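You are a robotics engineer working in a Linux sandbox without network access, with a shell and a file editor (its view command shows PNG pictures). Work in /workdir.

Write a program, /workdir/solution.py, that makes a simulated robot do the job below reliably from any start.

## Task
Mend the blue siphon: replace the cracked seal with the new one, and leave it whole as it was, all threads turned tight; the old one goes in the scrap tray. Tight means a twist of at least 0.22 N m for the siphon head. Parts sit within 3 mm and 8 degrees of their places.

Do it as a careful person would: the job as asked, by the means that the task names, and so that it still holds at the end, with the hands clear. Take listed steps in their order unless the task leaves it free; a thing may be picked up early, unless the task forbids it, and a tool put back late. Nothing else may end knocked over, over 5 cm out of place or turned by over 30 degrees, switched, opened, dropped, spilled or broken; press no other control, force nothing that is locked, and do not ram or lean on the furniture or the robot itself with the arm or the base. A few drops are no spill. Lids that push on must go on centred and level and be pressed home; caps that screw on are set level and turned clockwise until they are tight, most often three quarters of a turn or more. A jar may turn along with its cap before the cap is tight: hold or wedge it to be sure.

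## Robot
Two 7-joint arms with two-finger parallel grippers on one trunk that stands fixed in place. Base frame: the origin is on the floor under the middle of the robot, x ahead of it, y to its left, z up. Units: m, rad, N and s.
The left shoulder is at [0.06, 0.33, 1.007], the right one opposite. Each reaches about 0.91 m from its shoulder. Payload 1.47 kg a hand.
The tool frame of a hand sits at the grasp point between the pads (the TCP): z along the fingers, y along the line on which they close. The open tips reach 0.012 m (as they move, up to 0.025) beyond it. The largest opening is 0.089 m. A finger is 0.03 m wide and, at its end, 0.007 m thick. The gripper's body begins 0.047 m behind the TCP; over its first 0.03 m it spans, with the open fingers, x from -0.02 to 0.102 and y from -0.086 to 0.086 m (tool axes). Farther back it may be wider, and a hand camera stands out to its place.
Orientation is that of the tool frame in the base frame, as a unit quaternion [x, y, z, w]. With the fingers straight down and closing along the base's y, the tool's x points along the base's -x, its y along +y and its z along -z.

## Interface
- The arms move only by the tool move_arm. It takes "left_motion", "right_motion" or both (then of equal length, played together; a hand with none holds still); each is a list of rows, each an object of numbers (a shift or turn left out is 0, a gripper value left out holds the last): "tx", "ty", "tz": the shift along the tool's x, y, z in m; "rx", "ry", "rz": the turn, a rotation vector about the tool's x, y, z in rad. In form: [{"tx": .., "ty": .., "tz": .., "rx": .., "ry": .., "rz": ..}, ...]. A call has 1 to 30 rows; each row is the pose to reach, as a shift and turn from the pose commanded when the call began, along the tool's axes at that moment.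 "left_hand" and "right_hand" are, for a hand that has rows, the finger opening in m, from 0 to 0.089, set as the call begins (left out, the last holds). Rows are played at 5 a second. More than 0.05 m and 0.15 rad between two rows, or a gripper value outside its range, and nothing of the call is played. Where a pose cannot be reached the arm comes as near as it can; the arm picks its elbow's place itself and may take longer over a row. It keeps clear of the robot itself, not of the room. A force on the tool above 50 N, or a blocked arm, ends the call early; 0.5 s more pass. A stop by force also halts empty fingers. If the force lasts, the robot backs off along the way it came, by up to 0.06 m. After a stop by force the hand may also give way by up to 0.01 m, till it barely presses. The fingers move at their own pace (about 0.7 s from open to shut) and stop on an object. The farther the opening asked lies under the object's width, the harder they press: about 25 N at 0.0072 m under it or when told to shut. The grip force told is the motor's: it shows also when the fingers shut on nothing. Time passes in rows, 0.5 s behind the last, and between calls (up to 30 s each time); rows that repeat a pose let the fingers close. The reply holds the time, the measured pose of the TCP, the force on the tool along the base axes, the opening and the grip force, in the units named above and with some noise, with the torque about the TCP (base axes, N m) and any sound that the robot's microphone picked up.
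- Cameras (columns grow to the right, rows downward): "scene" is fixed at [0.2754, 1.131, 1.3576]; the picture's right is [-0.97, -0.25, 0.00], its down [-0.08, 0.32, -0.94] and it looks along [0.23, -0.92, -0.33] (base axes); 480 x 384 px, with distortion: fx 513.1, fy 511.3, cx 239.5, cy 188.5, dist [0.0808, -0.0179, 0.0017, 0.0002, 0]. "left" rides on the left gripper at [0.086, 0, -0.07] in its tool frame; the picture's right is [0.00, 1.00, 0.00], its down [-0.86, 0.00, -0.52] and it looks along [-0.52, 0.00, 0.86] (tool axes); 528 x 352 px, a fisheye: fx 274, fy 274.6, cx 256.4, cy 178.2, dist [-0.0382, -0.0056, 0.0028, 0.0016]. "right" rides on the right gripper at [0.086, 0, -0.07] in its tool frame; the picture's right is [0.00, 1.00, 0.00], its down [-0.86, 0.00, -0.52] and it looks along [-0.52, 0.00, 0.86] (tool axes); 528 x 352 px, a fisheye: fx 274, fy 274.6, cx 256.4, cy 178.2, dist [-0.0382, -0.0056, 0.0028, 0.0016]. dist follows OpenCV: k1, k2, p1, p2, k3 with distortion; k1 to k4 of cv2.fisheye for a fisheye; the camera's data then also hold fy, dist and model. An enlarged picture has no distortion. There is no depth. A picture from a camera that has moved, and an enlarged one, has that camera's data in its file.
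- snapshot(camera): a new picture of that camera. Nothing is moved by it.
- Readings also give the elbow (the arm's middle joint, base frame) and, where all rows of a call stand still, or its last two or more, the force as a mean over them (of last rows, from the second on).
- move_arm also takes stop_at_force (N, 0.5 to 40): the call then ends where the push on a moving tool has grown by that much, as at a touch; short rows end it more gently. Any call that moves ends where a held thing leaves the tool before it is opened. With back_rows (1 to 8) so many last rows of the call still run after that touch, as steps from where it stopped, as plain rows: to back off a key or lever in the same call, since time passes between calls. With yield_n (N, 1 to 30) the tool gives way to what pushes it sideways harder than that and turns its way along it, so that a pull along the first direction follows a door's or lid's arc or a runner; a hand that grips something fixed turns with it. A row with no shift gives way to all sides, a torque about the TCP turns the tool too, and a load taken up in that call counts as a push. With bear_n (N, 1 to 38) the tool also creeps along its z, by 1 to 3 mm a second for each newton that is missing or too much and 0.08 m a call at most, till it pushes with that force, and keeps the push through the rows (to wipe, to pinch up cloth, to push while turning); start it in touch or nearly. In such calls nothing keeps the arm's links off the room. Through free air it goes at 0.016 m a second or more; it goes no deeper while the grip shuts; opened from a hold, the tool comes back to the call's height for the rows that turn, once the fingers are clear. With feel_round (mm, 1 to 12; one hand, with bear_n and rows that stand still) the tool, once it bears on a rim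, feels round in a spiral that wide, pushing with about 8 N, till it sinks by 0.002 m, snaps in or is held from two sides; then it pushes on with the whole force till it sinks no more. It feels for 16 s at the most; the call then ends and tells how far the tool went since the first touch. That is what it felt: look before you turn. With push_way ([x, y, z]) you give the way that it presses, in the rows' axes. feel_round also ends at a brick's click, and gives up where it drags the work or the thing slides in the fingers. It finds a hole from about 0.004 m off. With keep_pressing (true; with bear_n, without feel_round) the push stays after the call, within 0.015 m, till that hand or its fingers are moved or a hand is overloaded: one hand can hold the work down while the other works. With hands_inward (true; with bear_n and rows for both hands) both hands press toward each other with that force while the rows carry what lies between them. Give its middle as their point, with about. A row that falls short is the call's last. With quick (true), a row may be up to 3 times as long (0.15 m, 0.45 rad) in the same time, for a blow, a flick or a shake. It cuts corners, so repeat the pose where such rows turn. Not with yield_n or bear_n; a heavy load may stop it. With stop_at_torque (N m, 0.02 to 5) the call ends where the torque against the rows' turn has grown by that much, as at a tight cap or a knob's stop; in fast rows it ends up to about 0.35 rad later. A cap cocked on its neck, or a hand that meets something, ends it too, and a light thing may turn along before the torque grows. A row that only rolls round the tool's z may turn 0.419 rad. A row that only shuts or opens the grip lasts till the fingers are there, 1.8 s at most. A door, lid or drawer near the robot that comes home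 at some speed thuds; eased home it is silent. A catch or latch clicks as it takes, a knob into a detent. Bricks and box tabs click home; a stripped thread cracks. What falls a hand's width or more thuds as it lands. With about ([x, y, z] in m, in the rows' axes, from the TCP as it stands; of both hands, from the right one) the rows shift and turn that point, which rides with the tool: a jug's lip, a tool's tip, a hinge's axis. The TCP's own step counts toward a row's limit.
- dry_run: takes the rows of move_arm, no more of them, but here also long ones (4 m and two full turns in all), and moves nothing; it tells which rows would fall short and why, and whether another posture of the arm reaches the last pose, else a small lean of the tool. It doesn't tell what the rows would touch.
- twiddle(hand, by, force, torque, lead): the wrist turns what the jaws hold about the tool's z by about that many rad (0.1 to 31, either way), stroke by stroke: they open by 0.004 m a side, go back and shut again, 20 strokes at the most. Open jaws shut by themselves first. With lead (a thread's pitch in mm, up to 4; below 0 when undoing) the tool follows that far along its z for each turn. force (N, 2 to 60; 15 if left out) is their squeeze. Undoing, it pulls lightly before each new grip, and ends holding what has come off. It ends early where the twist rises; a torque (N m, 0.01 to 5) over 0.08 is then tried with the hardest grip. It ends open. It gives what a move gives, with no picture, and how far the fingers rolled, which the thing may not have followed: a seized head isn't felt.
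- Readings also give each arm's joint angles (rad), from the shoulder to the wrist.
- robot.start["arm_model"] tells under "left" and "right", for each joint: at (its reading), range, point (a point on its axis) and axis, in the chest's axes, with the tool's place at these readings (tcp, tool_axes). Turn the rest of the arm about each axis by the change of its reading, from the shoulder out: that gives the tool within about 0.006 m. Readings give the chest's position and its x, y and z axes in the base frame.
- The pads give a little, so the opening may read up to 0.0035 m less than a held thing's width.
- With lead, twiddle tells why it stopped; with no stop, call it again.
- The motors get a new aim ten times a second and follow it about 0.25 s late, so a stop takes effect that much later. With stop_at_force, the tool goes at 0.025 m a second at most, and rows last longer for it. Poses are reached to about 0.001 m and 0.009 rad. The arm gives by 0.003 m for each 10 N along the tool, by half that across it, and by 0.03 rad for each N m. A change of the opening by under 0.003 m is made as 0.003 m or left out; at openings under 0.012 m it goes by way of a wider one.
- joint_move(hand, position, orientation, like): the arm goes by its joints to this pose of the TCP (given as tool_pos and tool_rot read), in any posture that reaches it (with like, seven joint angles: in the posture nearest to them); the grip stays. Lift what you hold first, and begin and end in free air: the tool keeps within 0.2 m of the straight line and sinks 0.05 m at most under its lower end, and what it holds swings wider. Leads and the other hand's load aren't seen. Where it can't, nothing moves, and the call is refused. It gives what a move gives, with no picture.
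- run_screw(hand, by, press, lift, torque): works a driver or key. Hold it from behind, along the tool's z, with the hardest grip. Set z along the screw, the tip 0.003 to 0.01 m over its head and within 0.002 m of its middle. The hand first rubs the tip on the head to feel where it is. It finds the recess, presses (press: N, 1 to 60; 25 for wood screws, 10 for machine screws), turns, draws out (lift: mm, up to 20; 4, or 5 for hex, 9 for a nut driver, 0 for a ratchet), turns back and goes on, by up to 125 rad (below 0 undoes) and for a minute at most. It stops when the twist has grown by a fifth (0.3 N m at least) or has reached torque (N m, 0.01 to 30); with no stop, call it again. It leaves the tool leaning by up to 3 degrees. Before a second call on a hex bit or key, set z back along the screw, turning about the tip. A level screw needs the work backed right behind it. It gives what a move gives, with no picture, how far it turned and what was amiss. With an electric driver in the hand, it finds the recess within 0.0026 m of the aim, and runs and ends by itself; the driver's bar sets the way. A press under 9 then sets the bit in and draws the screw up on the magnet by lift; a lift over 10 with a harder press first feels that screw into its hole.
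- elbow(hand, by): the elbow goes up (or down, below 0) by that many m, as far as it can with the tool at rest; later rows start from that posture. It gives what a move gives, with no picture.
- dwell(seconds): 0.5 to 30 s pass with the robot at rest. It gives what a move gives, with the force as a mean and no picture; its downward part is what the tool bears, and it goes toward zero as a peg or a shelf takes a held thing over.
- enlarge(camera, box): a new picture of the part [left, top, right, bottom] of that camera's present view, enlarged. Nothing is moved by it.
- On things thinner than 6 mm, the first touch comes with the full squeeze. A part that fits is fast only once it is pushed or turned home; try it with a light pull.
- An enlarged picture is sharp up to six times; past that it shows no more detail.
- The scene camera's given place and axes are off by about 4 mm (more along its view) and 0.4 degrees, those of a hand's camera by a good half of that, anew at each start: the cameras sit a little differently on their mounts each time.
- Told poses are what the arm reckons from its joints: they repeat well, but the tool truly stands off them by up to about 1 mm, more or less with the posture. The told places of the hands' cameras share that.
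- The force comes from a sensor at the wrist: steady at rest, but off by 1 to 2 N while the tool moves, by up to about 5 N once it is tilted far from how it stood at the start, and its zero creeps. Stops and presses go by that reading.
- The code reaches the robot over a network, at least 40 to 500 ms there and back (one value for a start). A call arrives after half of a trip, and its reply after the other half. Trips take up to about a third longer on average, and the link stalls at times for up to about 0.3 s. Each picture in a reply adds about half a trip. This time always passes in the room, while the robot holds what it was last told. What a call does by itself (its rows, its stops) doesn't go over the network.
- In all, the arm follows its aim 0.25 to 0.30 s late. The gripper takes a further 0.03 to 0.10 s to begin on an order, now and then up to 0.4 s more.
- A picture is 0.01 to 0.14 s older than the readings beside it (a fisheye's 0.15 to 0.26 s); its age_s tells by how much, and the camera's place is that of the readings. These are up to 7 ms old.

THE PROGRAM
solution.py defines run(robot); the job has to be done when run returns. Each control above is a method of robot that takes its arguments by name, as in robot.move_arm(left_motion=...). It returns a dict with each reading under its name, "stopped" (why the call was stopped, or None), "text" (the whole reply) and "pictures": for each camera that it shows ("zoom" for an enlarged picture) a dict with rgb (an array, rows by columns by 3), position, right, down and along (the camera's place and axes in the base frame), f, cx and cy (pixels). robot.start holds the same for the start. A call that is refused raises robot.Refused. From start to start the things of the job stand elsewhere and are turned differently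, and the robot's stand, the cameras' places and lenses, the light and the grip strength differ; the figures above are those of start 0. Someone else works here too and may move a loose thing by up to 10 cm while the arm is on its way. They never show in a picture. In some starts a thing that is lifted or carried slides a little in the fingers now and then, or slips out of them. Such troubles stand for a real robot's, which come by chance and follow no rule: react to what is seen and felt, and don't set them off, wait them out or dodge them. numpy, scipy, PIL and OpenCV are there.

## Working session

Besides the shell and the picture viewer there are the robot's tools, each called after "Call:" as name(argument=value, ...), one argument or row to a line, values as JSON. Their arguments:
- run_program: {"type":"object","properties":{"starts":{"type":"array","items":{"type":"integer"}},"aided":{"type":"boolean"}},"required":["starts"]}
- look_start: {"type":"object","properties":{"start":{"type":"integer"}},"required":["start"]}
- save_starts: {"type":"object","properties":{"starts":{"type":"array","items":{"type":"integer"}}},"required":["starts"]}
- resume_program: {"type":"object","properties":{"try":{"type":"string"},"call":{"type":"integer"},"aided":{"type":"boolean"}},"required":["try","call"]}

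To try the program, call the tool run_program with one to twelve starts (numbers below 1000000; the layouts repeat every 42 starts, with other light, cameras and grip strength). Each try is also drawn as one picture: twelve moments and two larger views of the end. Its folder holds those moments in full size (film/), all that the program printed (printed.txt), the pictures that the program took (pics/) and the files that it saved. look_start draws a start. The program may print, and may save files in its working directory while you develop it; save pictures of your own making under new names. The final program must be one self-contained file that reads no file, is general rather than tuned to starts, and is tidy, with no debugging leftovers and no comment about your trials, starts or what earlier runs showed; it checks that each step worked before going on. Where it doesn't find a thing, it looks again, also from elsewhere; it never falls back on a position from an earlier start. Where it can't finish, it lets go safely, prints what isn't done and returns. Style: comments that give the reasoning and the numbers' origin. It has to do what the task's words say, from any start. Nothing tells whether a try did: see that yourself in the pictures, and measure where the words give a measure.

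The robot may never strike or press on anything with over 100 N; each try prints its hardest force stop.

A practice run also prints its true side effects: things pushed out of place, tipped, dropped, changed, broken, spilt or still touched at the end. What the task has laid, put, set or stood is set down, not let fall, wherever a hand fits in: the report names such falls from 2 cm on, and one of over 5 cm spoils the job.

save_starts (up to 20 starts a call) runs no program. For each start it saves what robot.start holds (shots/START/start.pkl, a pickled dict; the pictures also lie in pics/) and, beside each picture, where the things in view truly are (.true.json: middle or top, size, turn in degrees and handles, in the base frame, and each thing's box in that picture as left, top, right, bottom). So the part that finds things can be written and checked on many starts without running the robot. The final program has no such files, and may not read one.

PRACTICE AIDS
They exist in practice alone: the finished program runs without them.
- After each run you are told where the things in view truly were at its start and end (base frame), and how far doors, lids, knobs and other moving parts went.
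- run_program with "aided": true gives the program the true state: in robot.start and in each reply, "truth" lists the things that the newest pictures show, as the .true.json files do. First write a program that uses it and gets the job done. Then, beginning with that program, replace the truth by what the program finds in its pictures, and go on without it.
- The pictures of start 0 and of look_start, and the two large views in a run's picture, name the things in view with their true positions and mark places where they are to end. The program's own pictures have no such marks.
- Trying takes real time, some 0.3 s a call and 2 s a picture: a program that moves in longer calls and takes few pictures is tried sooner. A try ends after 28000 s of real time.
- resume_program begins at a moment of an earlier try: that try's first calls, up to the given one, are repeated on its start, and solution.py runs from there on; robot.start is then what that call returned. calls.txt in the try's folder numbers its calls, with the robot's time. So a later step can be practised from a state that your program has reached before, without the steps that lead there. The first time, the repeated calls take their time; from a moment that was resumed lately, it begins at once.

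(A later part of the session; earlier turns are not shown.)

```bash
cd /workdir; cat src/p4_arm.py; cat t34.py; cat t31.py; cat build.sh
```

```text
# ---------------------------------------------------------------------------------------------------------
# The arms
# ---------------------------------------------------------------------------------------------------------
# A pose of the TCP. At tilt 0 the fingers point down and the hand's camera looks along the bearing yaw;
# tilt leans the hand about the line on which the fingers close, so that a round part stays upright in them.
# At tilt -90 degrees the fingers are level and point along yaw, with the camera underneath.
# yaw is not wrapped, because the last joint has only one turn: it says which way round the wrist is wound.
Pose = namedtuple("Pose", "pos yaw tilt")

CAMERA = np.array([0.086, 0.0, -0.07])      # in the tool frame
ARM_SPAN = 0.648                            # shoulder to wrist at full stretch, by robot.start["arm_model"]
WRIST_BACK, WRIST_SIDE = 0.247, 0.076       # the wrist lies so far behind the TCP and beside the tool's axis
ROW_TURN = 0.14                             # the rows' limit is 0.15 rad
FELL_SHORT = "the arm fell short"


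def tool_axes(yaw, tilt=0.0):
    c, s = np.cos(yaw), np.sin(yaw)
    return np.array([[-c, -s, 0], [-s, c, 0], [0, 0, -1.0]]) @ Rotation.from_rotvec([0, tilt, 0]).as_matrix()


def raised(pose, by):
    return pose._replace(pos=pose.pos + by * UP)


def between(a, b, share):
    return Pose(*(x + (y - x) * share for x, y in zip(a, b)))


def tip_length(opening):
    """How far the finger tips reach beyond the TCP: they swing on links of 0.055, so 0.012 to 0.025."""
    return np.sqrt(0.055**2 - (opening / 2 - 0.009)**2) - 0.030


class Arm:
    """One arm, driven by poses in the base frame.

    Rows count from the pose last commanded, which no reply tells. So that pose is reckoned here (aim_pos,
    aim_axes), and drawn toward the measured one after each free move: the next move then makes up for
    what friction and rounding have left over.
    """

    def __init__(self, robot, side):
        self.robot, self.side = robot, side
        self.sign = 1 if side == "left" else -1
        self.shoulder = np.array([0.06, 0.33 * self.sign, 1.007])
        self.read(robot.start)
        self.aim_pos, self.aim_axes = self.pos, self.axes
        self.opening = self.width
        self.pose = Pose(self.pos, self.wound(self.pos, self.measured_yaw(0.0)), 0.0)
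        self.load = None            # the part in the fingers
        self.grip = None            # and how it lies in the tool frame
        self.camera_error = None    # tool frame; known once the camera has seen a thing from two sides

    def read(self, reply):
        self.pos = np.array(reply[self.side + "_tool_pos"], float)
        self.axes = Rotation.from_quat(reply[self.side + "_tool_rot"]).as_matrix()
        self.joints = np.array(reply[self.side + "_joint angles"], float)
        self.twist = reply[self.side + "_ft_torque"][2]               # against a clockwise turn
        self.width = reply[self.side + "_grip_width"]
        self.gripping = reply[self.side + "_gripper_force"] > 2       # empty fingers read under 0.5 N

    def measured_yaw(self, near):
        return near + wrap(yaw_of(self.axes) - near)

    def hold(self, part, lie):
        """Note a part as gripped. The pads have drawn it to the middle between them."""
        grip = Lie(self.axes.T @ (lie.foot - self.pos), self.axes.T @ lie.axes)
        self.load, self.grip = part, grip.shifted([0, -middle(part, grip)[1], 0])

    def carried(self):
        return Lie(self.pos + self.axes @ self.grip.foot, self.axes @ self.grip.axes)

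    def balls(self):
        """Balls that cover the hand and its load."""
        return np.vstack([hand_balls(self.opening)] + ([part_balls(self.load, self.grip)] if self.load else []))

    # What the arm can do ---------------------------------------------------------------------------------

    def yaw_range(self, pos, margin=20 * DEG):
        """The last joint stops where the camera comes round between the hand and the shoulder."""
        middle = bearing(pos - self.shoulder) + self.sign * np.pi
        return middle - np.pi + margin, middle + np.pi - margin

    def wound(self, pos, yaw):
        """The same yaw, as the wrist has to be wound for it."""
        middle = np.mean(self.yaw_range(pos))
        return middle + wrap(yaw - middle)

    def slack(self, pose):
        """How much farther the arm could stretch."""
        along = tool_axes(pose.yaw, pose.tilt)[:, 2]
        way = pose.pos - WRIST_BACK * along - self.shoulder
        lengthwise = way @ along
        return ARM_SPAN - np.hypot(lengthwise, np.linalg.norm(way - lengthwise * along) - WRIST_SIDE)

    def within_reach(self, pose):
        """The pose, drawn in toward the shoulder as far as the arm needs."""
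        inward = at(heading(bearing(self.shoulder - pose.pos)), 0.0)
        for _ in range(3):
            pose = pose._replace(pos=pose.pos + inward * max(0.0, 0.006 - self.slack(pose)))
        return pose

    # Moving ----------------------------------------------------------------------------------------------

    def play(self, poses, opening=None, **options):
        """One call of move_arm through these poses. Returns why it stopped early, or None."""
        rows = [np.r_[self.aim_axes.T @ (pose.pos - self.aim_pos),
                      Rotation.from_matrix(self.aim_axes.T @ tool_axes(pose.yaw, pose.tilt)).as_rotvec()]
                for pose in poses]
        options[self.side + "_motion"] = [dict(zip(("tx", "ty", "tz", "rx", "ry", "rz"), map(float, row)))
                                          for row in rows]
        if opening is not None:
            options[self.side + "_hand"] = self.opening = float(opening)
        reply = self.robot.move_arm(**options)
        self.read(reply)
        first, last = self.pose, poses[-1]
        stopped = reply["stopped"]
        if stopped or np.linalg.norm(self.pos - last.pos) > 0.008:
            yaw = self.measured_yaw((first.yaw + last.yaw) / 2)
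            tilt = np.arctan2(self.axes[2, 0], -self.axes[2, 2])
            self.pose, self.aim_pos, self.aim_axes = Pose(self.pos, yaw, tilt), self.pos, self.axes
            stopped = stopped or FELL_SHORT
        else:
            self.pose, self.aim_pos, self.aim_axes = last, last.pos, tool_axes(last.yaw, last.tilt)
        if self.load and ("left the tool" in (stopped or "") or not self.gripping):
            raise Dropped(f"the {self.load.name} has slipped out of the fingers")
        return stopped

    def go(self, goal, step=0.035, free=True, opening=None, **options):
        """Go straight to a pose. free: nothing pushes on the tool, so its reading shows the aim's error."""
        start = self.pose
        turn = np.hypot(goal.yaw - start.yaw, goal.tilt - start.tilt)
        count = int(np.ceil(max(np.linalg.norm(goal.pos - start.pos) / step, turn / ROW_TURN, 1e-9)))
        poses = [self.within_reach(between(start, goal, i / count)) for i in range(1, count)] + [goal]
        # 20 rows turn by less than half a turn, beyond which a rotation vector is ambiguous.
        size = int(np.ceil(count / np.ceil(count / (20 if turn > 2.8 else 30))))
        for first in range(0, count, size):
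            stopped = self.play(poses[first:first + size], opening if first == 0 else None, **options)
            if stopped:
                return stopped
        if free:
            self.aim_pos = self.aim_pos + 0.6 * (self.pos - self.aim_pos)
            error = Rotation.from_matrix(self.axes @ self.aim_axes.T).as_rotvec()
            self.aim_axes = Rotation.from_rotvec(0.4 * error).as_matrix() @ self.aim_axes
        return None

    @property
    def twisted(self):
        """Joints 1 and 3 drift in opposite ways when the elbow passes over the shoulder. They end at 3.05,
        and in that posture reaching out by 0.15 m takes joint 1 another 0.7 rad on."""
        return abs(self.joints[0]) > 2.3 or abs(self.joints[2]) > 2.9

    def untwist(self):
        """Swing into the plain posture, with shoulder, elbow and wrist in one upright plane. Needs free air."""
        pose = self.pose
        like = [-self.sign * bearing(pose.pos - self.shoulder), 0.4, 0.0, 1.6, 0.0, 1.3,
                self.sign * (pose.yaw - np.mean(self.yaw_range(pose.pos)))]
        turn = Rotation.from_matrix(tool_axes(pose.yaw, pose.tilt))
        self.read(self.robot.joint_move(hand=self.side, position=pose.pos.tolist(),
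                                        orientation=turn.as_quat().tolist(), like=np.array(like).tolist()))
        self.aim_pos, self.aim_axes = self.pos, self.axes

    def fingers(self, opening):
        """Set the opening with the arm at rest; the fingers need up to 1.1 s, four rows and the pause after."""
        self.opening = float(opening)
        order = {self.side + "_motion": [dict(tx=0.0)] * 4, self.side + "_hand": self.opening}
        for _ in range(2):          # a jolt may stop the call, and the fingers with it
            reply = self.robot.move_arm(**order)
            self.read(reply)
            if not reply["stopped"]:
                break
            self.aim_pos, self.aim_axes = self.pos, self.axes

    def press(self, push, turn=0.0, **options):
        """Bear down with this force, then turn under it. The tool stays wherever that leaves it."""
        shares = (0, 0, 0) + (0, 0, 1 / 3, 2 / 3, 1) * bool(turn)
        options[self.side + "_motion"] = [dict(rz=-turn * share) for share in shares]
        self.read(self.robot.move_arm(bear_n=push, **options))
        self.pose = self.pose._replace(pos=self.pos, yaw=self.measured_yaw(self.pose.yaw))
        self.aim_pos, self.aim_axes = self.pos, self.axes

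    # Looking ---------------------------------------------------------------------------------------------

    def camera_shift(self):
        return np.zeros(3) if self.camera_error is None else self.axes @ self.camera_error

    def steady(self):
        """A picture is up to 0.26 s older than its readings, and the arm creeps on for about a second."""
        self.read(self.robot.dwell(seconds=0.8))

    def snapshot(self):
        self.steady()
        return View(self.robot.snapshot(camera=self.side)["pictures"][self.side], self.camera_shift())

    def close_up(self, point, radius):
        """An enlarged picture of a ball about this point."""
        lens = dict(self.robot.start["pictures"][self.side])
        # The camera looks 31 degrees inward from the fingers' direction.
        mount = np.array([[0, -0.856, -0.517], [1, 0, 0], [0, -0.517, 0.856]])
        lens["position"] = self.pos + self.axes @ CAMERA
        lens["right"], lens["down"], lens["along"] = (self.axes @ mount).T
        view = View(lens)
        if not view.sees(point):
            return self.snapshot()
        half = max(lens["f"] * radius / np.linalg.norm(point - view.position), 40)
        size = np.array(view.rgb.shape[1::-1])
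        box = np.r_[np.maximum(view.project(point) - half, 0), np.minimum(view.project(point) + half, size)]
        self.steady()
        reply = self.robot.enlarge(camera=self.side, box=[float(edge) for edge in box])
        return View(reply["pictures"]["zoom"], self.camera_shift())


# ---------------------------------------------------------------------------------------------------------
# Room for the hand
# ---------------------------------------------------------------------------------------------------------
Column = namedtuple("Column", "xy radius bottom top")

# Balls (x, y, z, radius in the tool frame) that cover the camera with its strut, the body and the wrist.
BODY_BALLS = [(*CAMERA, 0.026), (0.06, 0, -0.105, 0.02), (-0.045, 0, -0.13, 0.028), (0, 0, -0.2, 0.05),
              (0, 0, -0.25, 0.05)] + [(0, y, z, 0.042) for y in (-0.018, 0.018) for z in (-0.1, -0.15)]


def hand_balls(opening, tips=True):
    """Balls that cover the hand; without tips, only what lies behind the fingers."""
    balls = BODY_BALLS + [(0, side * (opening / 2 + 0.022), -0.06, 0.022) for side in (-1, 1)]
    if tips:
        for side in (-1, 1):
            balls.append((0, side * (opening / 2 + 0.012), -0.015, 0.017))
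            balls += [(x, side * (opening / 2 + 0.005), tip_length(opening) - 0.008, 0.008) for x in (-0.008, 0.008)]
    return np.array(balls, float)


def part_balls(part, lie):
    """Balls that cover a part. The head's lever and spout stand out by 0.06, on opposite sides."""
    balls = np.array([(0, 0, part.radius, part.radius)])
    if part is HEAD:
        balls = np.array([(0, 0, 0.026, 0.031), (0, 0, 0.045, 0.026)]
                         + [(x, 0, z, 0.018) for x in (-0.045, 0.045) for z in (0.037, 0.062)])
    return np.c_[lie.place(balls[:, :3]), balls[:, 3]]


def clearance(poses, balls, columns, board):
    """For each pose, the least gap between the balls and the columns or the instruction board."""
    centres = np.array([pose.pos + balls[:, :3] @ tool_axes(pose.yaw, pose.tilt).T for pose in poses])
    # The board's foot runs across the table at x = board; it leans back by more than 25 degrees.
    gaps = (board - centres[..., 0]) * np.cos(25 * DEG) + (centres[..., 2] - TABLE) * np.sin(25 * DEG)
    for column in columns:
        beside = np.linalg.norm(centres[..., :2] - column.xy, axis=-1) - column.radius
        over = np.maximum(centres[..., 2] - column.top, column.bottom - centres[..., 2])
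        outside = np.hypot(np.maximum(beside, 0), np.maximum(over, 0))
        gaps = np.minimum(gaps, outside + np.minimum(np.maximum(beside, over), 0))
    return (gaps - balls[:, 3]).min(axis=1)


# kinematic mock: does a fallen or moved part get back to where it can be used?
import os; os.environ['OMP_NUM_THREADS']='1'
from t31 import *
import sys,collections,time
from multiprocessing import Pool
rng=None
class Done(Exception): pass
def put(arm,pose): arm.pose=pose; arm.pos=pose.pos; arm.axes=tool_axes(pose.yaw,pose.tilt)
def take(self,arm,part,pose):
    if sys._getframe(1).f_code.co_name=='set_head_on': raise Done
    o=self.other(arm); put(o,self.rest_pose(o))
    put(arm,pose); arm.hold(part,self.lies.pop(part)); self.trace.append(f'{arm.side[0]}{pose.tilt/DEG:.0f}'); return True
def lower(self,arm,pose): put(arm,pose); return 0.
def let_go(self,arm,floor):
    part,lie=arm.load,arm.carried(); arm.load=None; ax=lie.axes[:,2]; lean=np.arccos(min(ax[2],1))/DEG; xy=middle(part,lie)[:2]
    if lean<(30 if part is HEAD else 21): self.lies[part]=resting(part,xy+rng.normal(0,.003,2)*(lean>5),TABLE,yaw_of(lie.axes))
    else:
        rests=[r for r in part.rests if r[0]>40 and (part,r[0])!=(VALVE,53) and r[0]!=60]
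        r=min(rests,key=lambda r:abs(r[0]-lean)+rng.random())
        self.lies[part]=resting(part,xy+rng.normal(0,.006,2),TABLE,bearing(ax)+rng.normal(0,6*DEG),r[0]*DEG,r[1]*DEG)
    self.trace.append(f'>{lean:.0f}')
def put_in_flask(self,arm): raise Done
Job.take=take; Job.lower=lower; Job.let_go=let_go; Job.check=lambda *a:False; Job.put_in_flask=put_in_flask
def one(d):
    global rng
    path=None
    for p in sorted(glob.glob(d+'/state_*.pkl'),key=lambda p:int(p.split('_')[-1][:-4])):
        k=job(p)
        if k.stack==[NECK,NEW_SEAL] and k.lies[VALVE].upright and k.lies[HEAD].upright: path=p; break
    if path is None: return []
    out=[]; r0=np.random.default_rng(int(d.split('start')[1]))
    for name,part in (('valve',VALVE),('valve',VALVE),('seal',NEW_SEAL),('head',HEAD),('moved',HEAD),('moved',HEAD),('moved',HEAD)):
        j=job(path); j.trace=[]; j.failed_grips=[]
        spot=j.dish if part is NEW_SEAL else j.lies[part].foot[:2]
        if part is NEW_SEAL: j.stack=[NECK]
        if part is HEAD: j.stack=[NECK,NEW_SEAL,VALVE]; j.lies[VALVE]=resting(VALVE,j.flask,VALVE.seat)
        for _ in range(500):
            xy=spot+(r0.uniform(.07,.1)*heading(r0.uniform(0,7)) if name=='moved' else r0.normal(0,.04,2))
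            rad=.045 if part is HEAD else part.radius
            if j.on_table(xy,.003) and inland(j.bare)[np.linalg.norm(FIELD-xy,axis=-1)<.004].min()>rad and xy[0]<j.board-rad and not any(apart(xy,c.xy)<c.radius*(.8 if c.radius>.05 else 1)+rad for c in j.columns('table',part) if c.bottom<TABLE+.015): break
        rests=[(0,0)] if name=='moved' else [r for r in part.rests if r[0]>40 and r[0]!=60]+[(90,0)]*3*(part is VALVE)
        r=rests[r0.integers(len(rests))]; j.lies[part]=resting(part,xy,TABLE,r0.uniform(0,7),r[0]*DEG,r[1]*DEG)
        rng=np.random.default_rng(1); res='loop'; t=time.time()
        try:
            for n in range(7):
                j.set_head_on() if part is HEAD else j.move(part,'flask')
        except Done: res=n
        except Unfinished as e: res=str(e)[:14]
        out.append((name,res,d[5:],r[0],np.round(xy*1000).tolist(),' '.join(j.trace),round(time.time()-t,1)))
    return out
if __name__=='__main__':
    D=sorted(glob.glob(sys.argv[1]))
    with Pool() as P: R=sum(P.map(one,D),[])
    for name in ('valve','seal','head','moved'):
        print(name,dict(collections.Counter(r[1] for r in R if r[0]==name)),'tmax',max(r[-1] for r in R if r[0]==name))
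        for r in [r for r in R if r[0]==name and (isinstance(r[1],str) or r[1]>3)][:10]: print('   ',*r[1:])
import pickle,glob,json,numpy as np
from solution import *
class R: pass
def job(path):
    st=pickle.load(open(path,'rb')); r=R(); r.start=pickle.load(open(sorted(glob.glob('shots/*'))[0]+'/start.pkl','rb')); j=Job(r)
    j.lies = {THINGS[n]: Lie(*l) for n, l in st["lies"].items()}; j.stack = [THINGS[n] for n in st["stack"]]
    j.bare = np.unpackbits(st["bare"])[:FIELD.shape[0] * FIELD.shape[1]].reshape(FIELD.shape[:2]) > 0
    j.__dict__.update(st["plain"])
    for a, s in zip(j.arms, st["arms"]): a.pose = Pose(*s["pose"]); a.__dict__.update(s["plain"])
    j.turner, j.holder = j.arms if st["turner"] == "left" else j.arms[::-1]
    r.say=lambda *a:None; r.n=0
    return j
if __name__=='__main__':
    j=job('runs/067_start151/state_206.pkl'); lie=j.lies[VALVE]; print(j.board,j.flask,j.lies[HEAD].foot,yaw_of(j.lies[HEAD].axes)/DEG)
    for arm in j.arms:
        for yaw in j.grip_yaws(arm,VALVE,lie):
            for tilt in (-25,-12,0,12,25,40):
                p=grip_pose(VALVE,lie,yaw,tilt*DEG); b=hand_balls(VALVE.gape,tips=False); cols=j.columns(VALVE)
                g=np.array([[clearance([p],b[i:i+1],[c],j.board)[0] for c in cols] for i in range(len(b))])
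                i,k=np.unravel_index(g.argmin(),g.shape)
                print(arm.side,round(yaw/DEG),tilt,'gap %.0f'%(g.min()*1000),'ball',b[i]*1000,'col',cols[k].xy*1000,round(cols[k].radius*1000),round(cols[k].top*1000),'slack %.0f'%(arm.slack(p)*1000))
cd /workdir && cat src/p1_base.py src/p2_view.py src/p3_fine.py src/p4_arm.py src/p5_job.py ${1:+src/$1} > solution.py && python3 -c "import ast;ast.parse(open('/workdir/solution.py').read())"
```

```bash
cd /workdir; sed -n 245,590p src/p5_job.py
```

```text
            if not poses:
                return None
            view, lie = self.look(arm, thing, guess, poses[0])
            if guess.upright and not (lie and lie.upright):
                # Glare or a shadow's edge can spoil one view, so a second one from the side decides.
                side = min(poses, key=lambda pose: abs(abs(pose.yaw - poses[0].yaw) - np.pi / 2))
                second = self.look(arm, thing, guess, side)
                view, lie = second if second[1] else (view, lie)
            if lie is None:
                return None
            # A fallen head's size tells its height to 0.004; the grip had better be too deep than too shallow.
            floor = max(floor_of(thing, lie) - 0.004, TABLE) if fallen(thing, lie) else floor_of(thing, guess)
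            lie = levelled(view, thing, lie, floor)
            centred = apart(middle(thing, lie), middle(thing, guess)) < 0.008
            if arm.camera_error is None and lie.upright and len(poses) > 4:
                self.calibrate(arm, thing, lie, self.look_poses(arm, lie.place(thing.top * UP), yaw, thing.radius))
            elif centred:
                break
            guess = lie
        return lie

    def scan(self, arm, thing, xy, floor, yaw):
        """The likeliest lies of the thing, up to three, that a wide look around xy shows."""
        point = at(xy, floor + thing.top)
        poses = self.look_poses(arm, point, yaw, 0.1)
        if not poses:
            return []
        self.travel(arm, poses[0])
        view = arm.close_up(point, 0.13 + thing.radius)
        rests = [[resting(thing, xy, floor, yaw * DEG) for yaw in thing.yaws]]
        rests += [all_round(thing, xy, floor, lean, roll) for lean, roll in thing.rests if lean >= 90]
        fits = [fit for lies in rests for fit in match(view, shape_of(thing, lies[0]), lies, 0.12, count=3)]
        found = []
        for score, lie in sorted(fits, key=lambda fit: -fit[0]):
            xy = middle(thing, lie)[:2]
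            if score > 0.4 and self.on_table(xy, 0.02) and all(apart(xy, other.foot) > 0.025 for other in found):
                if floor < TABLE + 0.1 and thing.rests:     # the table's paint round it tells what it lies on
                    ring = at(xy + (thing.radius + 0.009) * heading(np.arange(0, 360, 10) * DEG).T, TABLE)
                    floor = TABLE if view.share("table", ring[None]).mean() > 0.25 else LINER
                found.append(resting(thing, xy, floor))
        return found[:3]

    def guesses(self, arm, thing, yaw):
        """Where to look for a thing: at its place, around that from two sides, then in a ring of fields."""
        last = self.lies[thing]
        yield last
        xy, floor = middle(thing, last)[:2], floor_of(thing, last)
        fields = [(xy, floor, 0.0), (xy, floor, np.pi)]
        if thing is not NECK:
            fields += [(xy, TABLE, 0.0), (xy, TABLE, np.pi)] * bool(floor > TABLE + 0.1)
            fields += [(xy + 0.17 * heading(angle), TABLE, 0.0) for angle in np.arange(0, 360, 60) * DEG]
        for centre, floor, turn in fields:
            if self.on_table(centre, 0.07):
                yield from self.scan(arm, thing, centre, floor, arm.wound(at(centre, 0), yaw + turn))

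    def find(self, arm, thing, yaw=None):
        """Bring the thing's lie up to date, also where it has been moved or has fallen."""
        yaw = arm.pose.yaw if yaw is None else yaw
        for guess in self.guesses(arm, thing, yaw):
            lie = self.measure(arm, thing, guess, yaw)
            if lie is not None:
                self.lies[thing] = lie
                if thing is NEW_SEAL and abs(lie.foot[2] - LINER) < 0.001 and self.support(lie.foot) == "table":
                    self.dish = lie.foot[:2]        # the dish has been moved with the seal in it
                return lie
        raise Unfinished(f"the {thing.name} is nowhere to be seen")

    def shift_flask(self, by):
        for thing in self.stack:
            self.lies[thing] = self.lies[thing].shifted(at(by, 0.0))

    def find_flask(self, arm, yaw=None):
        """Follow the flask by the uppermost thing that is home in it. Each keeps its own place in its play."""
        while True:
            thing = self.stack[-1]
            before = self.lies[thing]
            lie = self.find(arm, thing, yaw)
            if lie.upright and abs(lie.foot[2] - before.foot[2]) < 0.001:
                self.shift_flask(lie.foot - before.foot)
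                self.lies[thing] = lie
                return
            self.stack.pop()

    def free_spot(self, arm, part, tilt, yaws):
        """Where on the table this arm can set its load down with room all round."""
        room = cv2.distanceTransform(self.bare.astype(np.uint8), cv2.DIST_L2, 5) * CELL
        for column in self.columns("table"):
            room = np.minimum(room, np.linalg.norm(FIELD - column.xy, axis=-1) - column.radius)
        # Room counts up to what the open fingers take. A part that slips may bounce and roll, so the way to the
        # table's edge counts too, and so does lying beyond 0.62, up to where a hand reaches at any tilt that
        # righting takes. Among equals the shorter way from the flask wins.
        far = np.linalg.norm(FIELD - arm.shoulder[:2], axis=-1)
        score = (np.minimum(room, part.gape / 2 + 0.045) + 0.3 * np.minimum(inland(self.bare), 0.2)
                 - 0.4 * np.maximum(far - 0.62, 0) - 0.1 * np.linalg.norm(FIELD - self.flask, axis=-1))
        score[room < part.gape / 2 + 0.015] = -1
        options = []
        while len(options) < 6 and score.max() > -1:
            xy, best = peak(score, FIELD)
            score[np.linalg.norm(FIELD - xy, axis=-1) < 0.02] = -1
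            stances = self.stances(arm, part, resting(part, xy, TABLE), tilt, yaws(at(xy, TABLE)))
            options += [(cost - 100 * best, xy, pose.yaw) for cost, pose in stances[:1]]
        if not options:
            raise Unfinished(f"there is no free spot on the table for the {part.name}")
        return min(options, key=lambda option: option[0])[1:]


# ---------------------------------------------------------------------------------------------------------
# The job
# ---------------------------------------------------------------------------------------------------------
def righting_tilt(axis):
    """The hand's tilt at which a part stands upright whose axis in the tool frame is this."""
    return np.arctan2(axis[0], -axis[2])


def table_tilt(axis):
    """The nearest to that at which the camera (below -25 degrees) and the wrist (over 55) stay off the table."""
    return 0.0 if endwise(axis) else np.clip(righting_tilt(axis), -25 * DEG, 55 * DEG)


class Job(Bench):
    def __init__(self, robot):
        super().__init__(robot)
        self.turner = self.holder = None
        self.holding = False        # the holder is at the flask
        self.first_yaw = None       # of the head, as it was found
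        self.undone = 0.0           # how far the head is turned back from tight
        self.tight = False          # the head is back on, and tight

    # Taking ----------------------------------------------------------------------------------------------

    @staticmethod
    def grip_yaws(arm, part, lie):
        """The yaws at which the part can be gripped, a small one that lies flat also endwise; None for any."""
        if not has_heading(part, lie):
            return None
        low, high = arm.yaw_range(lie.foot, 12 * DEG)
        step = np.pi if part is HEAD or abs(lie.axes[2, 2]) > 0.3 else np.pi / 2
        # Where room is tight, a small part is also taken a little askew: it falls upright from 20 degrees.
        skews = np.array([0] if part is HEAD else [0, -12, 12]) * DEG
        return np.concatenate([np.arange(low + (grip_heading(part, lie) + skew - low) % step, high, step)
                               for skew in skews])

    def choose_hand(self, part, goal):
        """Pairs of arm and pose, the best first, to take the part so that it can be set down at its goal."""
        lie = self.lies[part]
        target = {"flask": resting(part, self.flask, part.seat), "tray": resting(part, self.lies[TRAY].foot, LINER)}
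        tilts = (0, 4, -4, 8, -8, 12, -12, 16, -16, 24, 32) if lie.upright else (0, 12, -12, 20, -20, 25, -25)
        options = []
        for arm in self.arms:
            for tilt in np.array(tilts) * DEG:
                ends = self.stances(arm, part, target[goal], tilt)[:1] if goal in target else [(0.0, None)]
                for cost, pose in self.stances(arm, part, lie, tilt, self.grip_yaws(arm, part, lie)) * len(ends):
                    cost += ends[0][0] + abs(tilt) / (4 * DEG) + 1.5 * self.parked(arm)
                    axis = tool_axes(pose.yaw, tilt).T @ lie.axes[:, 2]
                    if endwise(axis):       # this only gets it away from something that it has rolled against
                        cost += 70
                    elif goal == "table":   # any lean that the hand can't take out may topple the part again
                        cost += (abs(righting_tilt(axis) - table_tilt(axis)) + abs(axis[1])) / (2 * DEG)
                    options.append((cost, arm, pose))
        return [option[1:] for option in sorted(options, key=lambda option: option[0])]

    def hover(self, arm, pose, least):
        """The lowest place over the pose at which the hand is clear of everything. From there it goes by feel."""
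        poses = [arm.within_reach(raised(pose, height)) for height in np.arange(least, 0.16, 0.01)]
        gaps = clearance(poses, arm.balls(), self.columns(), self.board)
        return next((above for above, gap in zip(poses, gaps) if gap > 0.01), poses[-1])

    def close_on(self, arm, part, pose, squeeze):
        """From above, go down round the part and grip it. Where that fails, go back up."""
        hover, lie = arm.pose, self.lies[part]
        width = part.corners()[:, 2].max() if endwise(arm.axes.T @ lie.axes[:, 2]) else handle(part, lie)[1]
        # A stop at force takes effect 0.25 s late, so the rows are short.
        if not (arm.go(raised(pose, HOVER / 2), step=0.005, stop_at_force=6)
                or arm.go(pose, step=0.005, stop_at_force=6)):
            arm.fingers(width - squeeze)
            if not arm.gripping:
                arm.fingers(arm.opening - PINCH)
            if arm.gripping and abs(arm.width - width) < 0.005:
                return True
            arm.fingers(part.gape)
        self.failed_grips.append((middle(part, lie), pose.yaw))
        arm.go(hover, step=0.01)
        return False

    def take(self, arm, part, pose):
        """Measure the part and lift it, with about this pose. False if it isn't as it was thought to be."""
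        self.park(self.other(arm))
        if arm.opening != part.gape:
            arm.fingers(part.gape)
        for again in (False, True):
            before = self.lies[part]
            if part in self.stack:
                self.find_flask(arm, pose.yaw)
            elif self.check(arm, part, pose.yaw):
                return False
            lie = self.lies[part]
            turn = wrap(grip_heading(part, lie) - grip_heading(part, before)) * has_heading(part, lie)
            if (apart(lie.foot, before.foot) > (0.003 if again else 0.02) or lie.upright != before.upright
                    or abs(turn) > 10 * DEG):
                return False
            pose = grip_pose(part, lie, pose.yaw + turn, pose.tilt)
            self.travel(arm, self.hover(arm, pose, HOVER + (0.02 if part is HEAD else 0.0)))
            # It may have been moved while the hand was on its way. If it doesn't show here, but is measured at
            # the same place again, then it was glare that hid it.
            if again or self.still_there(arm, part):
                break
        if not self.close_on(arm, part, pose, PINCH):
            return False
        self.lift(arm, part)
        return True

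    def still_there(self, arm, part):
        lie = self.lies[part]
        view = arm.close_up(middle(part, lie), part.radius + 0.03)
        score, seen = match(view, shape_of(part, lie), [lie], 0.015)[0]
        return score > 0.4 and apart(seen.foot, lie.foot) < 0.006

    def lift(self, arm, part):
        """Draw the gripped part straight up, slowly for as long as it is inside another."""
        arm.hold(part, self.lies.pop(part))
        if part in self.stack:
            self.stack.remove(part)
        start = arm.pose
        arm.go(raised(start, 0.012), step=0.003, free=False)
        arm.go(raised(start, HOVER + 0.005), step=0.01)

    def recover(self):
        """After a slip: get the hands clear, and find out where and how the part has come to lie."""
        arm = next(arm for arm in self.arms if arm.load)
        part, xy = arm.load, middle(arm.load, arm.carried())[:2]
        arm.load = None
        arm.go(arm.within_reach(raised(arm.pose, 0.05)), step=0.01)
        arm.fingers(part.gape)
        floor = {"table": TABLE}.get(self.support(at(xy, TABLE)), LINER)
        if apart(xy, self.flask) < 0.03:
            floor = part.seat + (LOOSE if part is HEAD else 0.0)
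        self.lies[part] = resting(part, xy, floor)
        self.let_flask_go()
        self.check(arm, part)

    # Setting down ----------------------------------------------------------------------------------------

    @staticmethod
    def set_pose(arm, xy, floor, yaw, tilt):
        """The pose that has the load's band over xy and its lowest corner on the floor."""
        axes = tool_axes(yaw, tilt)
        lie = Lie(axes @ arm.grip.foot, axes @ arm.grip.axes)
        return Pose(at(xy[:2] - middle(arm.load, lie)[:2], floor - floor_of(arm.load, lie)), yaw, tilt)

    def lower(self, arm, pose):
        """Lower the load until it touches. Returns how far above the pose that was; NaN if it never did."""
        # The head's foot has to pass over the valve, which stands 0.036 above it.
        self.travel(arm, raised(pose, HOVER + (0.025 if arm.load is HEAD else 0.0)))
        stopped = (arm.go(raised(pose, 0.025), step=0.005, stop_at_force=4)
                   or arm.go(raised(pose, 0.011), step=0.003, stop_at_force=4)
                   or arm.go(raised(pose, -0.011), step=0.001, free=False, stop_at_force=3))
        return np.nan if stopped in (None, FELL_SHORT) else arm.pos[2] - pose.pos[2]

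    def insert(self, arm, yaw, tilt):
        """Bring the loaded seal or valve home. Where that fails, draw it back and return False.

        The fits have about a millimetre of play, and camera and arm are off by as much. Feeling round in touch
        would rock the flask along. So the part is lifted and tried again, each time where the opening most
        likely is, given where that was seen and where the part has been stopped so far.
        """
        part, opening = arm.load, self.lies[self.stack[-1]].foot[:2]
        pose = self.set_pose(arm, opening, part.seat, yaw, tilt)
        short = self.lower(arm, pose)
        offsets = square((0, 0), 0.004, 0.0001)
        chance = np.exp(-np.linalg.norm(offsets, axis=-1) / 0.0008)
        for _ in range(24):
            missed = arm.carried().foot[:2] - opening
            if not part.is_on_edge(short):
                break
            chance *= 1 - 0.95 * np.exp(-(np.linalg.norm(offsets - missed, axis=-1) / 0.001)**4)
            # The blur stands for the 0.0004 by which the arm strays from its aim.
            aim = pose._replace(pos=pose.pos + at(peak(cv2.GaussianBlur(chance, (0, 0), 4), offsets)[0], 0.0))
            arm.go(raised(aim, short + 0.003))
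            arm.go(raised(aim, -0.006), step=0.001, free=False, stop_at_force=3)
            short = arm.pos[2] - pose.pos[2]
        if part.is_home(short):
            return True
        arm.go(raised(arm.pose, HOVER), step=0.005)
        return False

    def let_go(self, arm, floor):
        part, lie = arm.load, arm.carried()
        arm.load = None
        self.lies[part] = resting(part, middle(part, lie), floor, yaw_of(lie.axes))
        # A seal springs back by 0.003; this opening frees it and still fits into the tray.
        arm.fingers(part.gape if part is HEAD else arm.width + 0.014)
        # The fingers draw back along themselves: after righting the head, they stand under lever and spout.
        way = -(HOVER + (0.02 if part is HEAD else 0.0)) * arm.axes[:, 2]
        arm.go(arm.pose._replace(pos=arm.pose.pos + way), step=0.01)

    def set_aside(self, arm):
        """Stand the load on the table, as nearly upright as the hand can turn it."""
        axis = arm.grip.axes[:, 2]
        tilt = table_tilt(axis)

        def yaws(point):
            inward = np.mean(arm.yaw_range(point))
            if tilt > 30 * DEG:
                # Slantwise, since fingers in line with the forearm flip the wrist over; and the wrist, which is
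                # then low and 0.2 behind the fingers, stays away from the flask.
                slants = inward + np.array([-90, -75, -60, 60, 75, 90]) * DEG
                return [yaw for yaw in slants if apart(point[:2] + 0.2 * heading(yaw), self.flask) > 0.15]
            # What will lie again is laid crosswise, where the hand can tilt either way.
            if endwise(axis):
                return inward + np.array([-20, 0, 20]) * DEG
            if abs(righting_tilt(axis) - tilt) > 20 * DEG:
                return inward + np.array([-90, 90]) * DEG
            return None

        for _ in range(3):
            xy, yaw = self.free_spot(arm, arm.load, tilt, yaws)
            if np.isfinite(self.lower(arm, self.set_pose(arm, xy, TABLE, yaw, tilt))):
                return self.let_go(arm, TABLE)
            self.bare &= np.linalg.norm(FIELD - xy, axis=-1) > 0.03        # there is no table under it
            arm.go(raised(arm.pose, HOVER), step=0.01)
        raise Unfinished(f"the {arm.load.name} could not be set down")

    def put_in_tray(self, arm):
        tilt = arm.pose.tilt
        xy = self.find(arm, TRAY).foot
        stances = self.stances(arm, arm.load, resting(arm.load, xy, LINER), tilt)
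        if stances and np.isfinite(self.lower(arm, self.set_pose(arm, xy, LINER, stances[0][1].yaw, tilt))):
            self.let_go(arm, LINER)
            self.find(arm, TRAY)        # it may have been moved while the hand was on its way
        else:
            self.set_aside(arm)

    def seating_yaw(self, arm, tilt):
        """The hand's yaw at which to bring its load home in the flask; None if it has no room or reach there."""
        seat, stances = resting(arm.load, self.flask, arm.load.seat), []
        if arm.load is NEW_SEAL:
            # The flask stands square to its head's first turn, and the seal came square to its dish.
            first = self.first_yaw + SNAG / 2 - yaw_of(tool_axes(0.0, tilt) @ arm.grip.axes)
            low, high = arm.yaw_range(seat.foot)
            stances = self.stances(arm, arm.load, seat, tilt, np.arange(low + (first - low) % SNAG, high, SNAG))
        stances = stances or self.stances(arm, arm.load, seat, tilt)
        return stances[0][1].yaw if stances else None

    def put_in_flask(self, arm):
        part, tilt = arm.load, righting_tilt(arm.grip.axes[:, 2])
        yaw = self.seating_yaw(arm, tilt)
```

```bash
cd /workdir; cat src/p1_base.py; cat src/hooks.py; cat ed.py
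```

```text
"""Mend the blue siphon: swap its cracked seal for the new one.

The head is unscrewed and set aside, the brass valve that stands in the seal is set aside, the cracked seal
goes into the scrap tray, and the siphon is put together again as its instruction board shows: seal (stem
down), valve, head. One hand holds the flask's neck while the other turns the head.

Lengths are in m, angles in rad, places in the base frame unless a comment says otherwise.
"""
from collections import namedtuple
from contextlib import suppress
from dataclasses import dataclass, replace
from itertools import product

import cv2
import numpy as np
from scipy.spatial.transform import Rotation

DEG = np.pi / 180
UP = np.array([0.0, 0.0, 1.0])


class Unfinished(Exception):
    """The job can't be taken any further; the message says why."""


class Dropped(Exception):
    """A part has slipped out of the fingers."""


def wrap(angle):
    return (angle + np.pi) % (2 * np.pi) - np.pi


def heading(angle):
    return np.array([np.cos(angle), np.sin(angle)])


def bearing(vector):
    return np.arctan2(vector[1], vector[0])


def yaw_of(axes):
    """The turn about the vertical of a frame whose y axis is about level."""
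    return np.arctan2(-axes[0, 1], axes[1, 1])


def at(xy, z):
    """Points with these ground coordinates at height z."""
    xy = np.asarray(xy, float)[..., :2]
    xy, z = np.broadcast_arrays(xy, np.asarray(z, float)[..., None])
    return np.concatenate([xy, z[..., :1]], axis=-1)


def apart(a, b):
    return float(np.hypot(a[0] - b[0], a[1] - b[1]))


# ---------------------------------------------------------------------------------------------------------
# The things. Their sizes are measured on enlarged pictures of them; their places are always looked up.
# ---------------------------------------------------------------------------------------------------------
TABLE = 0.74                      # height of the table top
LINER = TABLE + 0.004             # and of the floors of the dish and the tray
FLASK_RADIUS = 0.042
NECK_GRIP = TABLE + 0.145         # the neck is bare from 0.126 to 0.163 up, and a finger is 0.03 wide
NECK_WIDTH = 0.042
PITCH = 0.003                     # of the head's thread
THREAD = 1074 * DEG               # from where the thread starts to where the head is tight
STIFFNESS = 0.0135 / DEG          # N m: how the twist rises as the head comes to bear on the seal
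TIGHT = 0.31                      # N m: the 0.22 asked, the thread's own drag of 0.04, and 0.05 for the sensor
LOOSE = PITCH * THREAD / (2 * np.pi)        # so it stands this much higher on the thread's start
# Twelve times in a turn, the seal snags in the neck: there a jog can make it spring up and throw the valve
# off. One such turn is where it lies square to the flask, so it is set in midway between two of them.
SNAG = 30 * DEG


def turned(*profile):
    """The corners of a round piece, from pairs of radius and height in mm."""
    circle = heading(np.arange(0, 360, 7.5) * DEG).T
    return np.concatenate([at(radius * circle, height) for radius, height in profile]) / 1000


def bar(width, *profile):
    """The corners of a flat piece, from its side view in mm."""
    return np.array([(x, side * width / 2, z) for x, z in profile for side in (-1, 1)]) / 1000


def pipe(radius, *ends):
    """The corners of a straight pipe with round ends, from the side view of its middle line in mm."""
    ball = turned(*(radius * heading(np.arange(-60, 61, 30) * DEG).T))[::3]
    return np.concatenate([ball + np.array([x, 0, z]) / 1000 for x, z in ends])


@dataclass(eq=False)
class Thing:
    """Heights count from the thing's foot, except seat. The head's x axis points along its spout."""
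    name: str
    shape: dict             # convex pieces, listed under the tone that sets them off from their surroundings
    radius: float
    top: float              # height of the edge by which it is located
    face: dict = None       # what shows clearly of it from above, where that isn't its whole shape
    yaws: tuple = (0,)      # the turns (degrees) at which it looks different
    rests: tuple = ()       # how it can rest besides upright: a lean, and a roll about its own axis (degrees)
    seat: float = 0.0       # height of its foot when it is home in the flask
    catch: float = 0.0      # it stops more than this short of its seat when it lands on the edge there
    band: float = 0.0       # the height at which it is gripped
    width: float = 0.0      # what the opening reads on it, lightly gripped
    gape: float = 0.0       # the opening on the way down

    def corners(self):
        return np.concatenate([piece for pieces in self.shape.values() for piece in pieces] + [np.zeros((1, 3))])

    # What it means when the thing stops so far short of its seat. It may have slid down in the fingers by 0.005.
    def is_home(self, short):
        return -0.005 < short <= self.catch

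    def is_on_edge(self, short):
        return self.catch < short < self.catch + 0.007


LEVER = [bar(13.6, (1.7, 70.4), (-51.3, 63.9), (-51, 59.5), (3.5, 65.3)),
         bar(13.6, (-51.3, 63.9), (-56.8, 53.9), (-55.5, 51.6), (-51, 59.5))]
DOME = turned((24.3, 20), (24.3, 49), (23.4, 54), (22.3, 58), (19.5, 61), (10, 65))
COLLAR = turned((23.5, 1.2), (25.8, 3.5), (25.8, 20.5))
SPOUT = [pipe(5.2, (20, 52.2), (44.3, 52.2)), pipe(5.2, (46, 51.2), (53, 36.4))]
# The rests with leans up to 30 degrees are askew on the flask; the others are the flat sides of a part's hull.
HEAD = Thing("head", {"red": LEVER, "grey": [DOME, COLLAR, *SPOUT]}, face={"red": LEVER, "grey": [DOME]},
             radius=0.026, top=0.052, yaws=range(0, 360, 10),
             rests=(*product((15, 30), (0, 180)), (60, 180), *product((93,), (-108, -73, 73, 108)),
                    *product((142,), (-100, -57, 57, 100)), (162, 0), (173, 180)),
             seat=TABLE + 0.163, catch=0.005, band=0.0235, width=0.0488, gape=0.076)
# A fallen head may lie on something grey. Then only its lever and its black collar are sure to show.
FALLEN_HEAD = {"red": LEVER, "dark": [COLLAR]}
VALVE = Thing("valve", {"yellow": [turned((5.2, 0), (5.9, 2), (5.9, 6)), turned((10.2, 6), (10.2, 17.9), (4, 19.6)),
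                                   turned((4, 19), (4, 25))]}, face={"yellow": [turned((10.35, 17), (10.35, 17.8))]},
              radius=0.0105, top=0.018, rests=((20, 0), (53, 0), (90, 0), (133, 0)),
              seat=TABLE + 0.183, catch=0.0035, band=0.012, width=0.0208, gape=0.044)
NEW_SEAL = Thing("new seal", {"red": [turned((10.5, 0), (10.5, 7)), turned((16.8, 7), (16.8, 17.5))]},
                 radius=0.017, top=0.018, rests=((20, 0), (47, 0), (90, 0), (160, 0)),
                 seat=TABLE + 0.171, catch=0.005, band=0.012, width=0.0315, gape=0.052)
OLD_SEAL = replace(NEW_SEAL, name="cracked seal", shape={"dark": NEW_SEAL.shape["red"]})
# The neck is located by the black hole in the floor of its bore, which is sharper than its chamfered rim.
NECK = Thing("flask", {"bright": [turned((19.55, 14.5), (19.55, 15))]}, radius=0.02, top=0.0058,
             face={"dark": [turned((3.9, 5.7), (3.9, 5.8))]}, seat=HEAD.seat)
TRAY = Thing("scrap tray", {"yellow": [bar(100, (-50, 27), (-50, 28), (50, 28), (50, 27))]},
             radius=0.071, top=0.028, yaws=range(0, 90, 5))
MENDED = [NECK, NEW_SEAL, VALVE, HEAD]          # from the bottom up


class Lie(namedtuple("Lie", "foot axes")):
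    """How a thing lies: the place of its foot, and its axes."""

    def place(self, points):
        return self.foot + np.asarray(points) @ self.axes.T

    def shifted(self, by):
        return Lie(self.foot + by, self.axes)

    @property
    def upright(self):
        return self.axes[2, 2] > np.cos(8 * DEG)


def resting(thing, xy, floor, yaw=0.0, lean=0.0, roll=0.0):
    """The lie that leans toward yaw, with the gripped band over xy and the lowest corner on the floor."""
    axes = Rotation.from_euler("zyz", [roll, lean, yaw]).as_matrix()
    return Lie(at(xy[:2] - thing.band * axes[:2, 2], floor - (thing.corners() @ axes[2]).min()), axes)


def all_round(thing, xy, floor, lean, roll):
    """The lies in one of the thing's rests, in all directions."""
    return [resting(thing, xy, floor, yaw * DEG, lean * DEG, roll * DEG) for yaw in range(0, 360, 12)]


def fallen(thing, lie):
    """Whether this is the head, leaning by more than it can while it sits askew on the flask."""
    return thing is HEAD and lie.axes[2, 2] < np.cos(45 * DEG)


def shape_of(thing, lie):
    return FALLEN_HEAD if fallen(thing, lie) else thing.shape


def middle(thing, lie):
    return lie.place(thing.band * UP)


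def floor_of(thing, lie):
    return lie.place(thing.corners())[:, 2].min()




# ======== practice only ========
import json, traceback, time
np.set_printoptions(precision=1, suppress=True, linewidth=220)
TRUE_NAME = {"head": "siphon head", "valve": "brass valve", "cracked seal": "cracked seal", "new seal": "new seal", "flask": "siphon flask", "scrap tray": "scrap tray"}
MID = {"head": .035, "valve": .0125, "cracked seal": .009, "new seal": .009, "flask": -.074, "scrap tray": .014}
class Spy:
    def __init__(s, r):
        s._r = r; s.start = r.start; s.truth = {}; s.n = 0; s.log = open("moves.txt", "w"); s.ev = open("log.txt", "w"); s.looks = []; s._note(r.start); s.fresh = []; s.Refused = r.Refused
    def _note(s, rep):
        for t in rep.get("truth", []): s.truth[t["name"]] = t
    prev = None
    def watch(s, name):
        names = ("siphon flask", "new seal", "brass valve")
        if not all(n in s.fresh for n in names[1:]) or min(s.truth[n]["centre"][2] for n in names[1:]) < 0.9: s.prev = None; return
        f, a, b = (s.truth[n] for n in names)
        now = np.array([a["yaw"] - f["yaw"], b["yaw"] - f["yaw"], a["tilt"], b["tilt"]])
        s.inner = (a["centre"], a["tilt"], b["centre"], b["tilt"], s.n)
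        if s.prev is not None and np.abs((now - s.prev + 180) % 360 - 180).max() > 3.5: s.say("KICK", now - s.prev, s.inner, s.truth.get("siphon head", {}).get("centre"))
        s.prev = now
    inner = None
    def say(s, *a):
        line = " ".join(("%.2f" % x if isinstance(x, float) else str(x)) for x in (s.n,) + a)
        s.ev.write(line + "\n"); s.ev.flush()
    def __getattr__(s, name):
        f = getattr(s._r, name)
        def g(**kw):
            rep = s.last = f(**kw); s.n += 1; s._note(rep); s.fresh = [t["name"] for t in rep.get("truth", [])]
            s.watch(name)
            if name == "move_arm":
                h = "left" if "left_motion" in kw else "right"
                R = Rotation.from_quat(rep[h + "_tool_rot"]).as_matrix()
                extra = [k for k in rep if "joints allow" not in k and not k.startswith(('left_', 'right_', 'chest', 'time', 'stopped', 'text', 'truth', 'pictures', 'arm_model', 'stops so'))]
                line = f"{s.n} t{rep['time']} {h[0]} n{len(kw[h+'_motion'])} {rep[h+'_tool_pos']} yaw {np.degrees(np.arctan2(-R[0,1],R[1,1])):.1f} tilt {np.degrees(np.arctan2(R[2,0],-R[2,2])):.1f} F{rep[h+'_contact_force']} T{rep[h+'_ft_torque']} w{rep[h+'_grip_width']} {rep[h+'_gripper_force']} q{rep[h+'_joint angles']} el{rep[h+'_elbow']} {(rep['stopped'] or '')[:200]} {[(k, rep[k]) for k in extra]}"
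                s.log.write(line + "\n"); s.log.flush()
                if extra or (rep["stopped"] and "stop_at_force" not in kw): s.say("  !", h, (rep["stopped"] or "")[:200], [(k, rep[k]) for k in extra])
            return rep
        return g
_look = Bench.look
def look(self, arm, thing, guess, pose):
    view, lie = _look(self, arm, thing, guess, pose); r = self.robot
    t = r.truth.get(TRUE_NAME[thing.name]) if TRUE_NAME[thing.name] in r.fresh else None
    r.looks.append(dict(call=r.n, side=arm.side, kind=thing.name, tag="top", guess=guess.foot.tolist(), gaxes=guess.axes.tolist(), truth=t, pos=arm.pos.tolist(), axes=arm.axes.tolist(), cam=list(map(float, view.picture["position"])), b=None if arm.camera_error is None else arm.camera_error.tolist()))
    json.dump(r.looks, open("looks.json", "w"))
    if lie is None: r.say("look", arm.side[0], thing.name, "NONE", t and (t["centre"], t.get("tilt")))
    else:
        c = lie.place(MID[thing.name] * UP)
        r.say("look", arm.side[0], thing.name, "yaw %.0f" % (arm.pose.yaw / DEG), c * 1000, "y %.1f lean %.0f" % (yaw_of(lie.axes) / DEG, np.arccos(min(lie.axes[2, 2], 1)) / DEG), "q", LASTQ[-1:], "dguess", (lie.foot - guess.foot) * 1000, *(("err", (c - t["centre"]) * 1000, t["yaw"], t.get("tilt")) if t else ()))
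    return view, lie
Bench.look = look
LASTQ = []
_settle = settle
def settle(*a):
    r = _settle(*a); LASTQ.append(round(float(r[0]), 2)); return r
def logged(cls, name, show=lambda self, res: res):
    f = getattr(cls, name)
    def g(self, *a, **k):
        res = f(self, *a, **k)
        self.robot.say(name, *[getattr(x, "name", getattr(x, "side", x if isinstance(x, str) else "")) for x in a], "->", show(self, res)); return res
    setattr(cls, name, g)
logged(Bench, "calibrate", lambda s, r: [a.camera_error if a.camera_error is None else a.camera_error * 1000 for a in s.arms])
logged(Bench, "scan", lambda s, r: [x.foot * 1000 for x in r])
logged(Job, "choose_hand", lambda s, r: r and (r[0][0].side, round(r[0][1].yaw / DEG), round(r[0][1].tilt / DEG)))
logged(Job, "take"); logged(Job, "move"); logged(Job, "recover"); logged(Job, "set_head_on"); logged(Job, "screw_head_down")
logged(Job, "lower", lambda s, r: round(float(r) * 1000, 1))
_edge = Thing.is_on_edge
SPY = []
def is_on_edge(self, short):
    SPY[0].say("  tap", round(float(short) * 1000, 1)); return _edge(self, short)
Thing.is_on_edge = is_on_edge
logged(Job, "leave_head", lambda s, r: round(s.undone / DEG))
logged(Job, "seating_yaw", lambda s, r: r and round(r / DEG))
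import pickle
THINGS = {t.name: t for t in (HEAD, VALVE, NEW_SEAL, OLD_SEAL, NECK, TRAY)}
def dump(j):
    st = dict(lies={t.name: tuple(l) for t, l in j.lies.items()}, stack=[t.name for t in j.stack], bare=np.packbits(j.bare), turner=j.turner.side,
              plain={k: getattr(j, k) for k in ("dish", "board", "first_yaw", "undone", "failed_grips")},
              arms=[dict(pose=tuple(a.pose), plain={k: getattr(a, k) for k in ("aim_pos", "aim_axes", "opening", "camera_error")}) for a in j.arms])
    pickle.dump(st, open("state_%d.pkl" % j.robot.n, "wb"))
_step = Job.step
def step(self):
    dump(self); return _step(self)
Job.step = step
_untwist = Arm.untwist
def untwist(self):
    q = self.joints
    try: _untwist(self)
    except Exception as e: self.robot.say("untwist refused", repr(e)); raise
    self.robot.say("untwist", self.side, q, "->", self.joints, (self.pos - self.pose.pos) * 1000)
Arm.untwist = untwist
def restore(robot, st):
    robot.start.setdefault("pictures", {})
    for c in ("left", "right"): robot.start["pictures"].update(robot.snapshot(camera=c)["pictures"])
    robot.start.update({k: v for k, v in robot.dwell(seconds=0.5).items() if k != "pictures"})
    j = Job(Spy(robot)); SPY.append(j.robot)
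    j.lies = {THINGS[n]: Lie(*l) for n, l in st["lies"].items()}; j.stack = [THINGS[n] for n in st["stack"]]
    j.bare = np.unpackbits(st["bare"])[:FIELD.shape[0] * FIELD.shape[1]].reshape(FIELD.shape[:2]) > 0
    j.__dict__.update(st["plain"])
    for a, s in zip(j.arms, st["arms"]): a.pose = Pose(*s["pose"]); a.__dict__.update(s["plain"])
    j.turner, j.holder = j.arms if st["turner"] == "left" else j.arms[::-1]
    return j
_mend = Job.mend
def mend(self):
    try: _mend(self)
    except Exception:
        self.robot.say(traceback.format_exc()); raise
    finally: self.robot.say("calls", self.robot.n)
Job.mend = mend
_run = run
def run(robot):
    r = Spy(robot); SPY.append(r); _run(r)
    T = r.truth
    if "new seal" in T: print("rel", (T["new seal"]["yaw"] - T["siphon flask"]["yaw"]) % 30, r.n)
def topple(j, part, up=-20, down=55):
    arm = j.turner; lie = j.find(arm, part)
    pose = j.stances(arm, part, lie, up * DEG)[0][1]
    assert j.take(arm, part, pose)
    xy, yaw = j.free_spot(arm, part, down * DEG, lambda p: np.mean(arm.yaw_range(p)) + np.array([-60, -45, 45, 60]) * DEG)
    j.lower(arm, j.set_pose(arm, np.array(xy), TABLE, yaw, down * DEG)); j.let_go(arm, TABLE); j.check(arm, part)
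    j.robot.say("=== toppled", part.name)
def edit(p,pairs):
    s=open(p).read()
    for a,b in pairs:
        assert s.count(a)==1,(s.count(a),a)
        s=s.replace(a,b)
    open(p,'w').write(s)
def cut(p,a,b,new):
    s=open(p).read(); assert s.count(a)==1,(s.count(a),a); i=s.index(a); j=s.index(b,i) if b else len(s); open(p,'w').write(s[:i]+new+s[j:])
J='src/p5_job.py'; F='src/p3_fine.py'; B='src/p1_base.py'; A='src/p4_arm.py'; V='src/p2_view.py'
```

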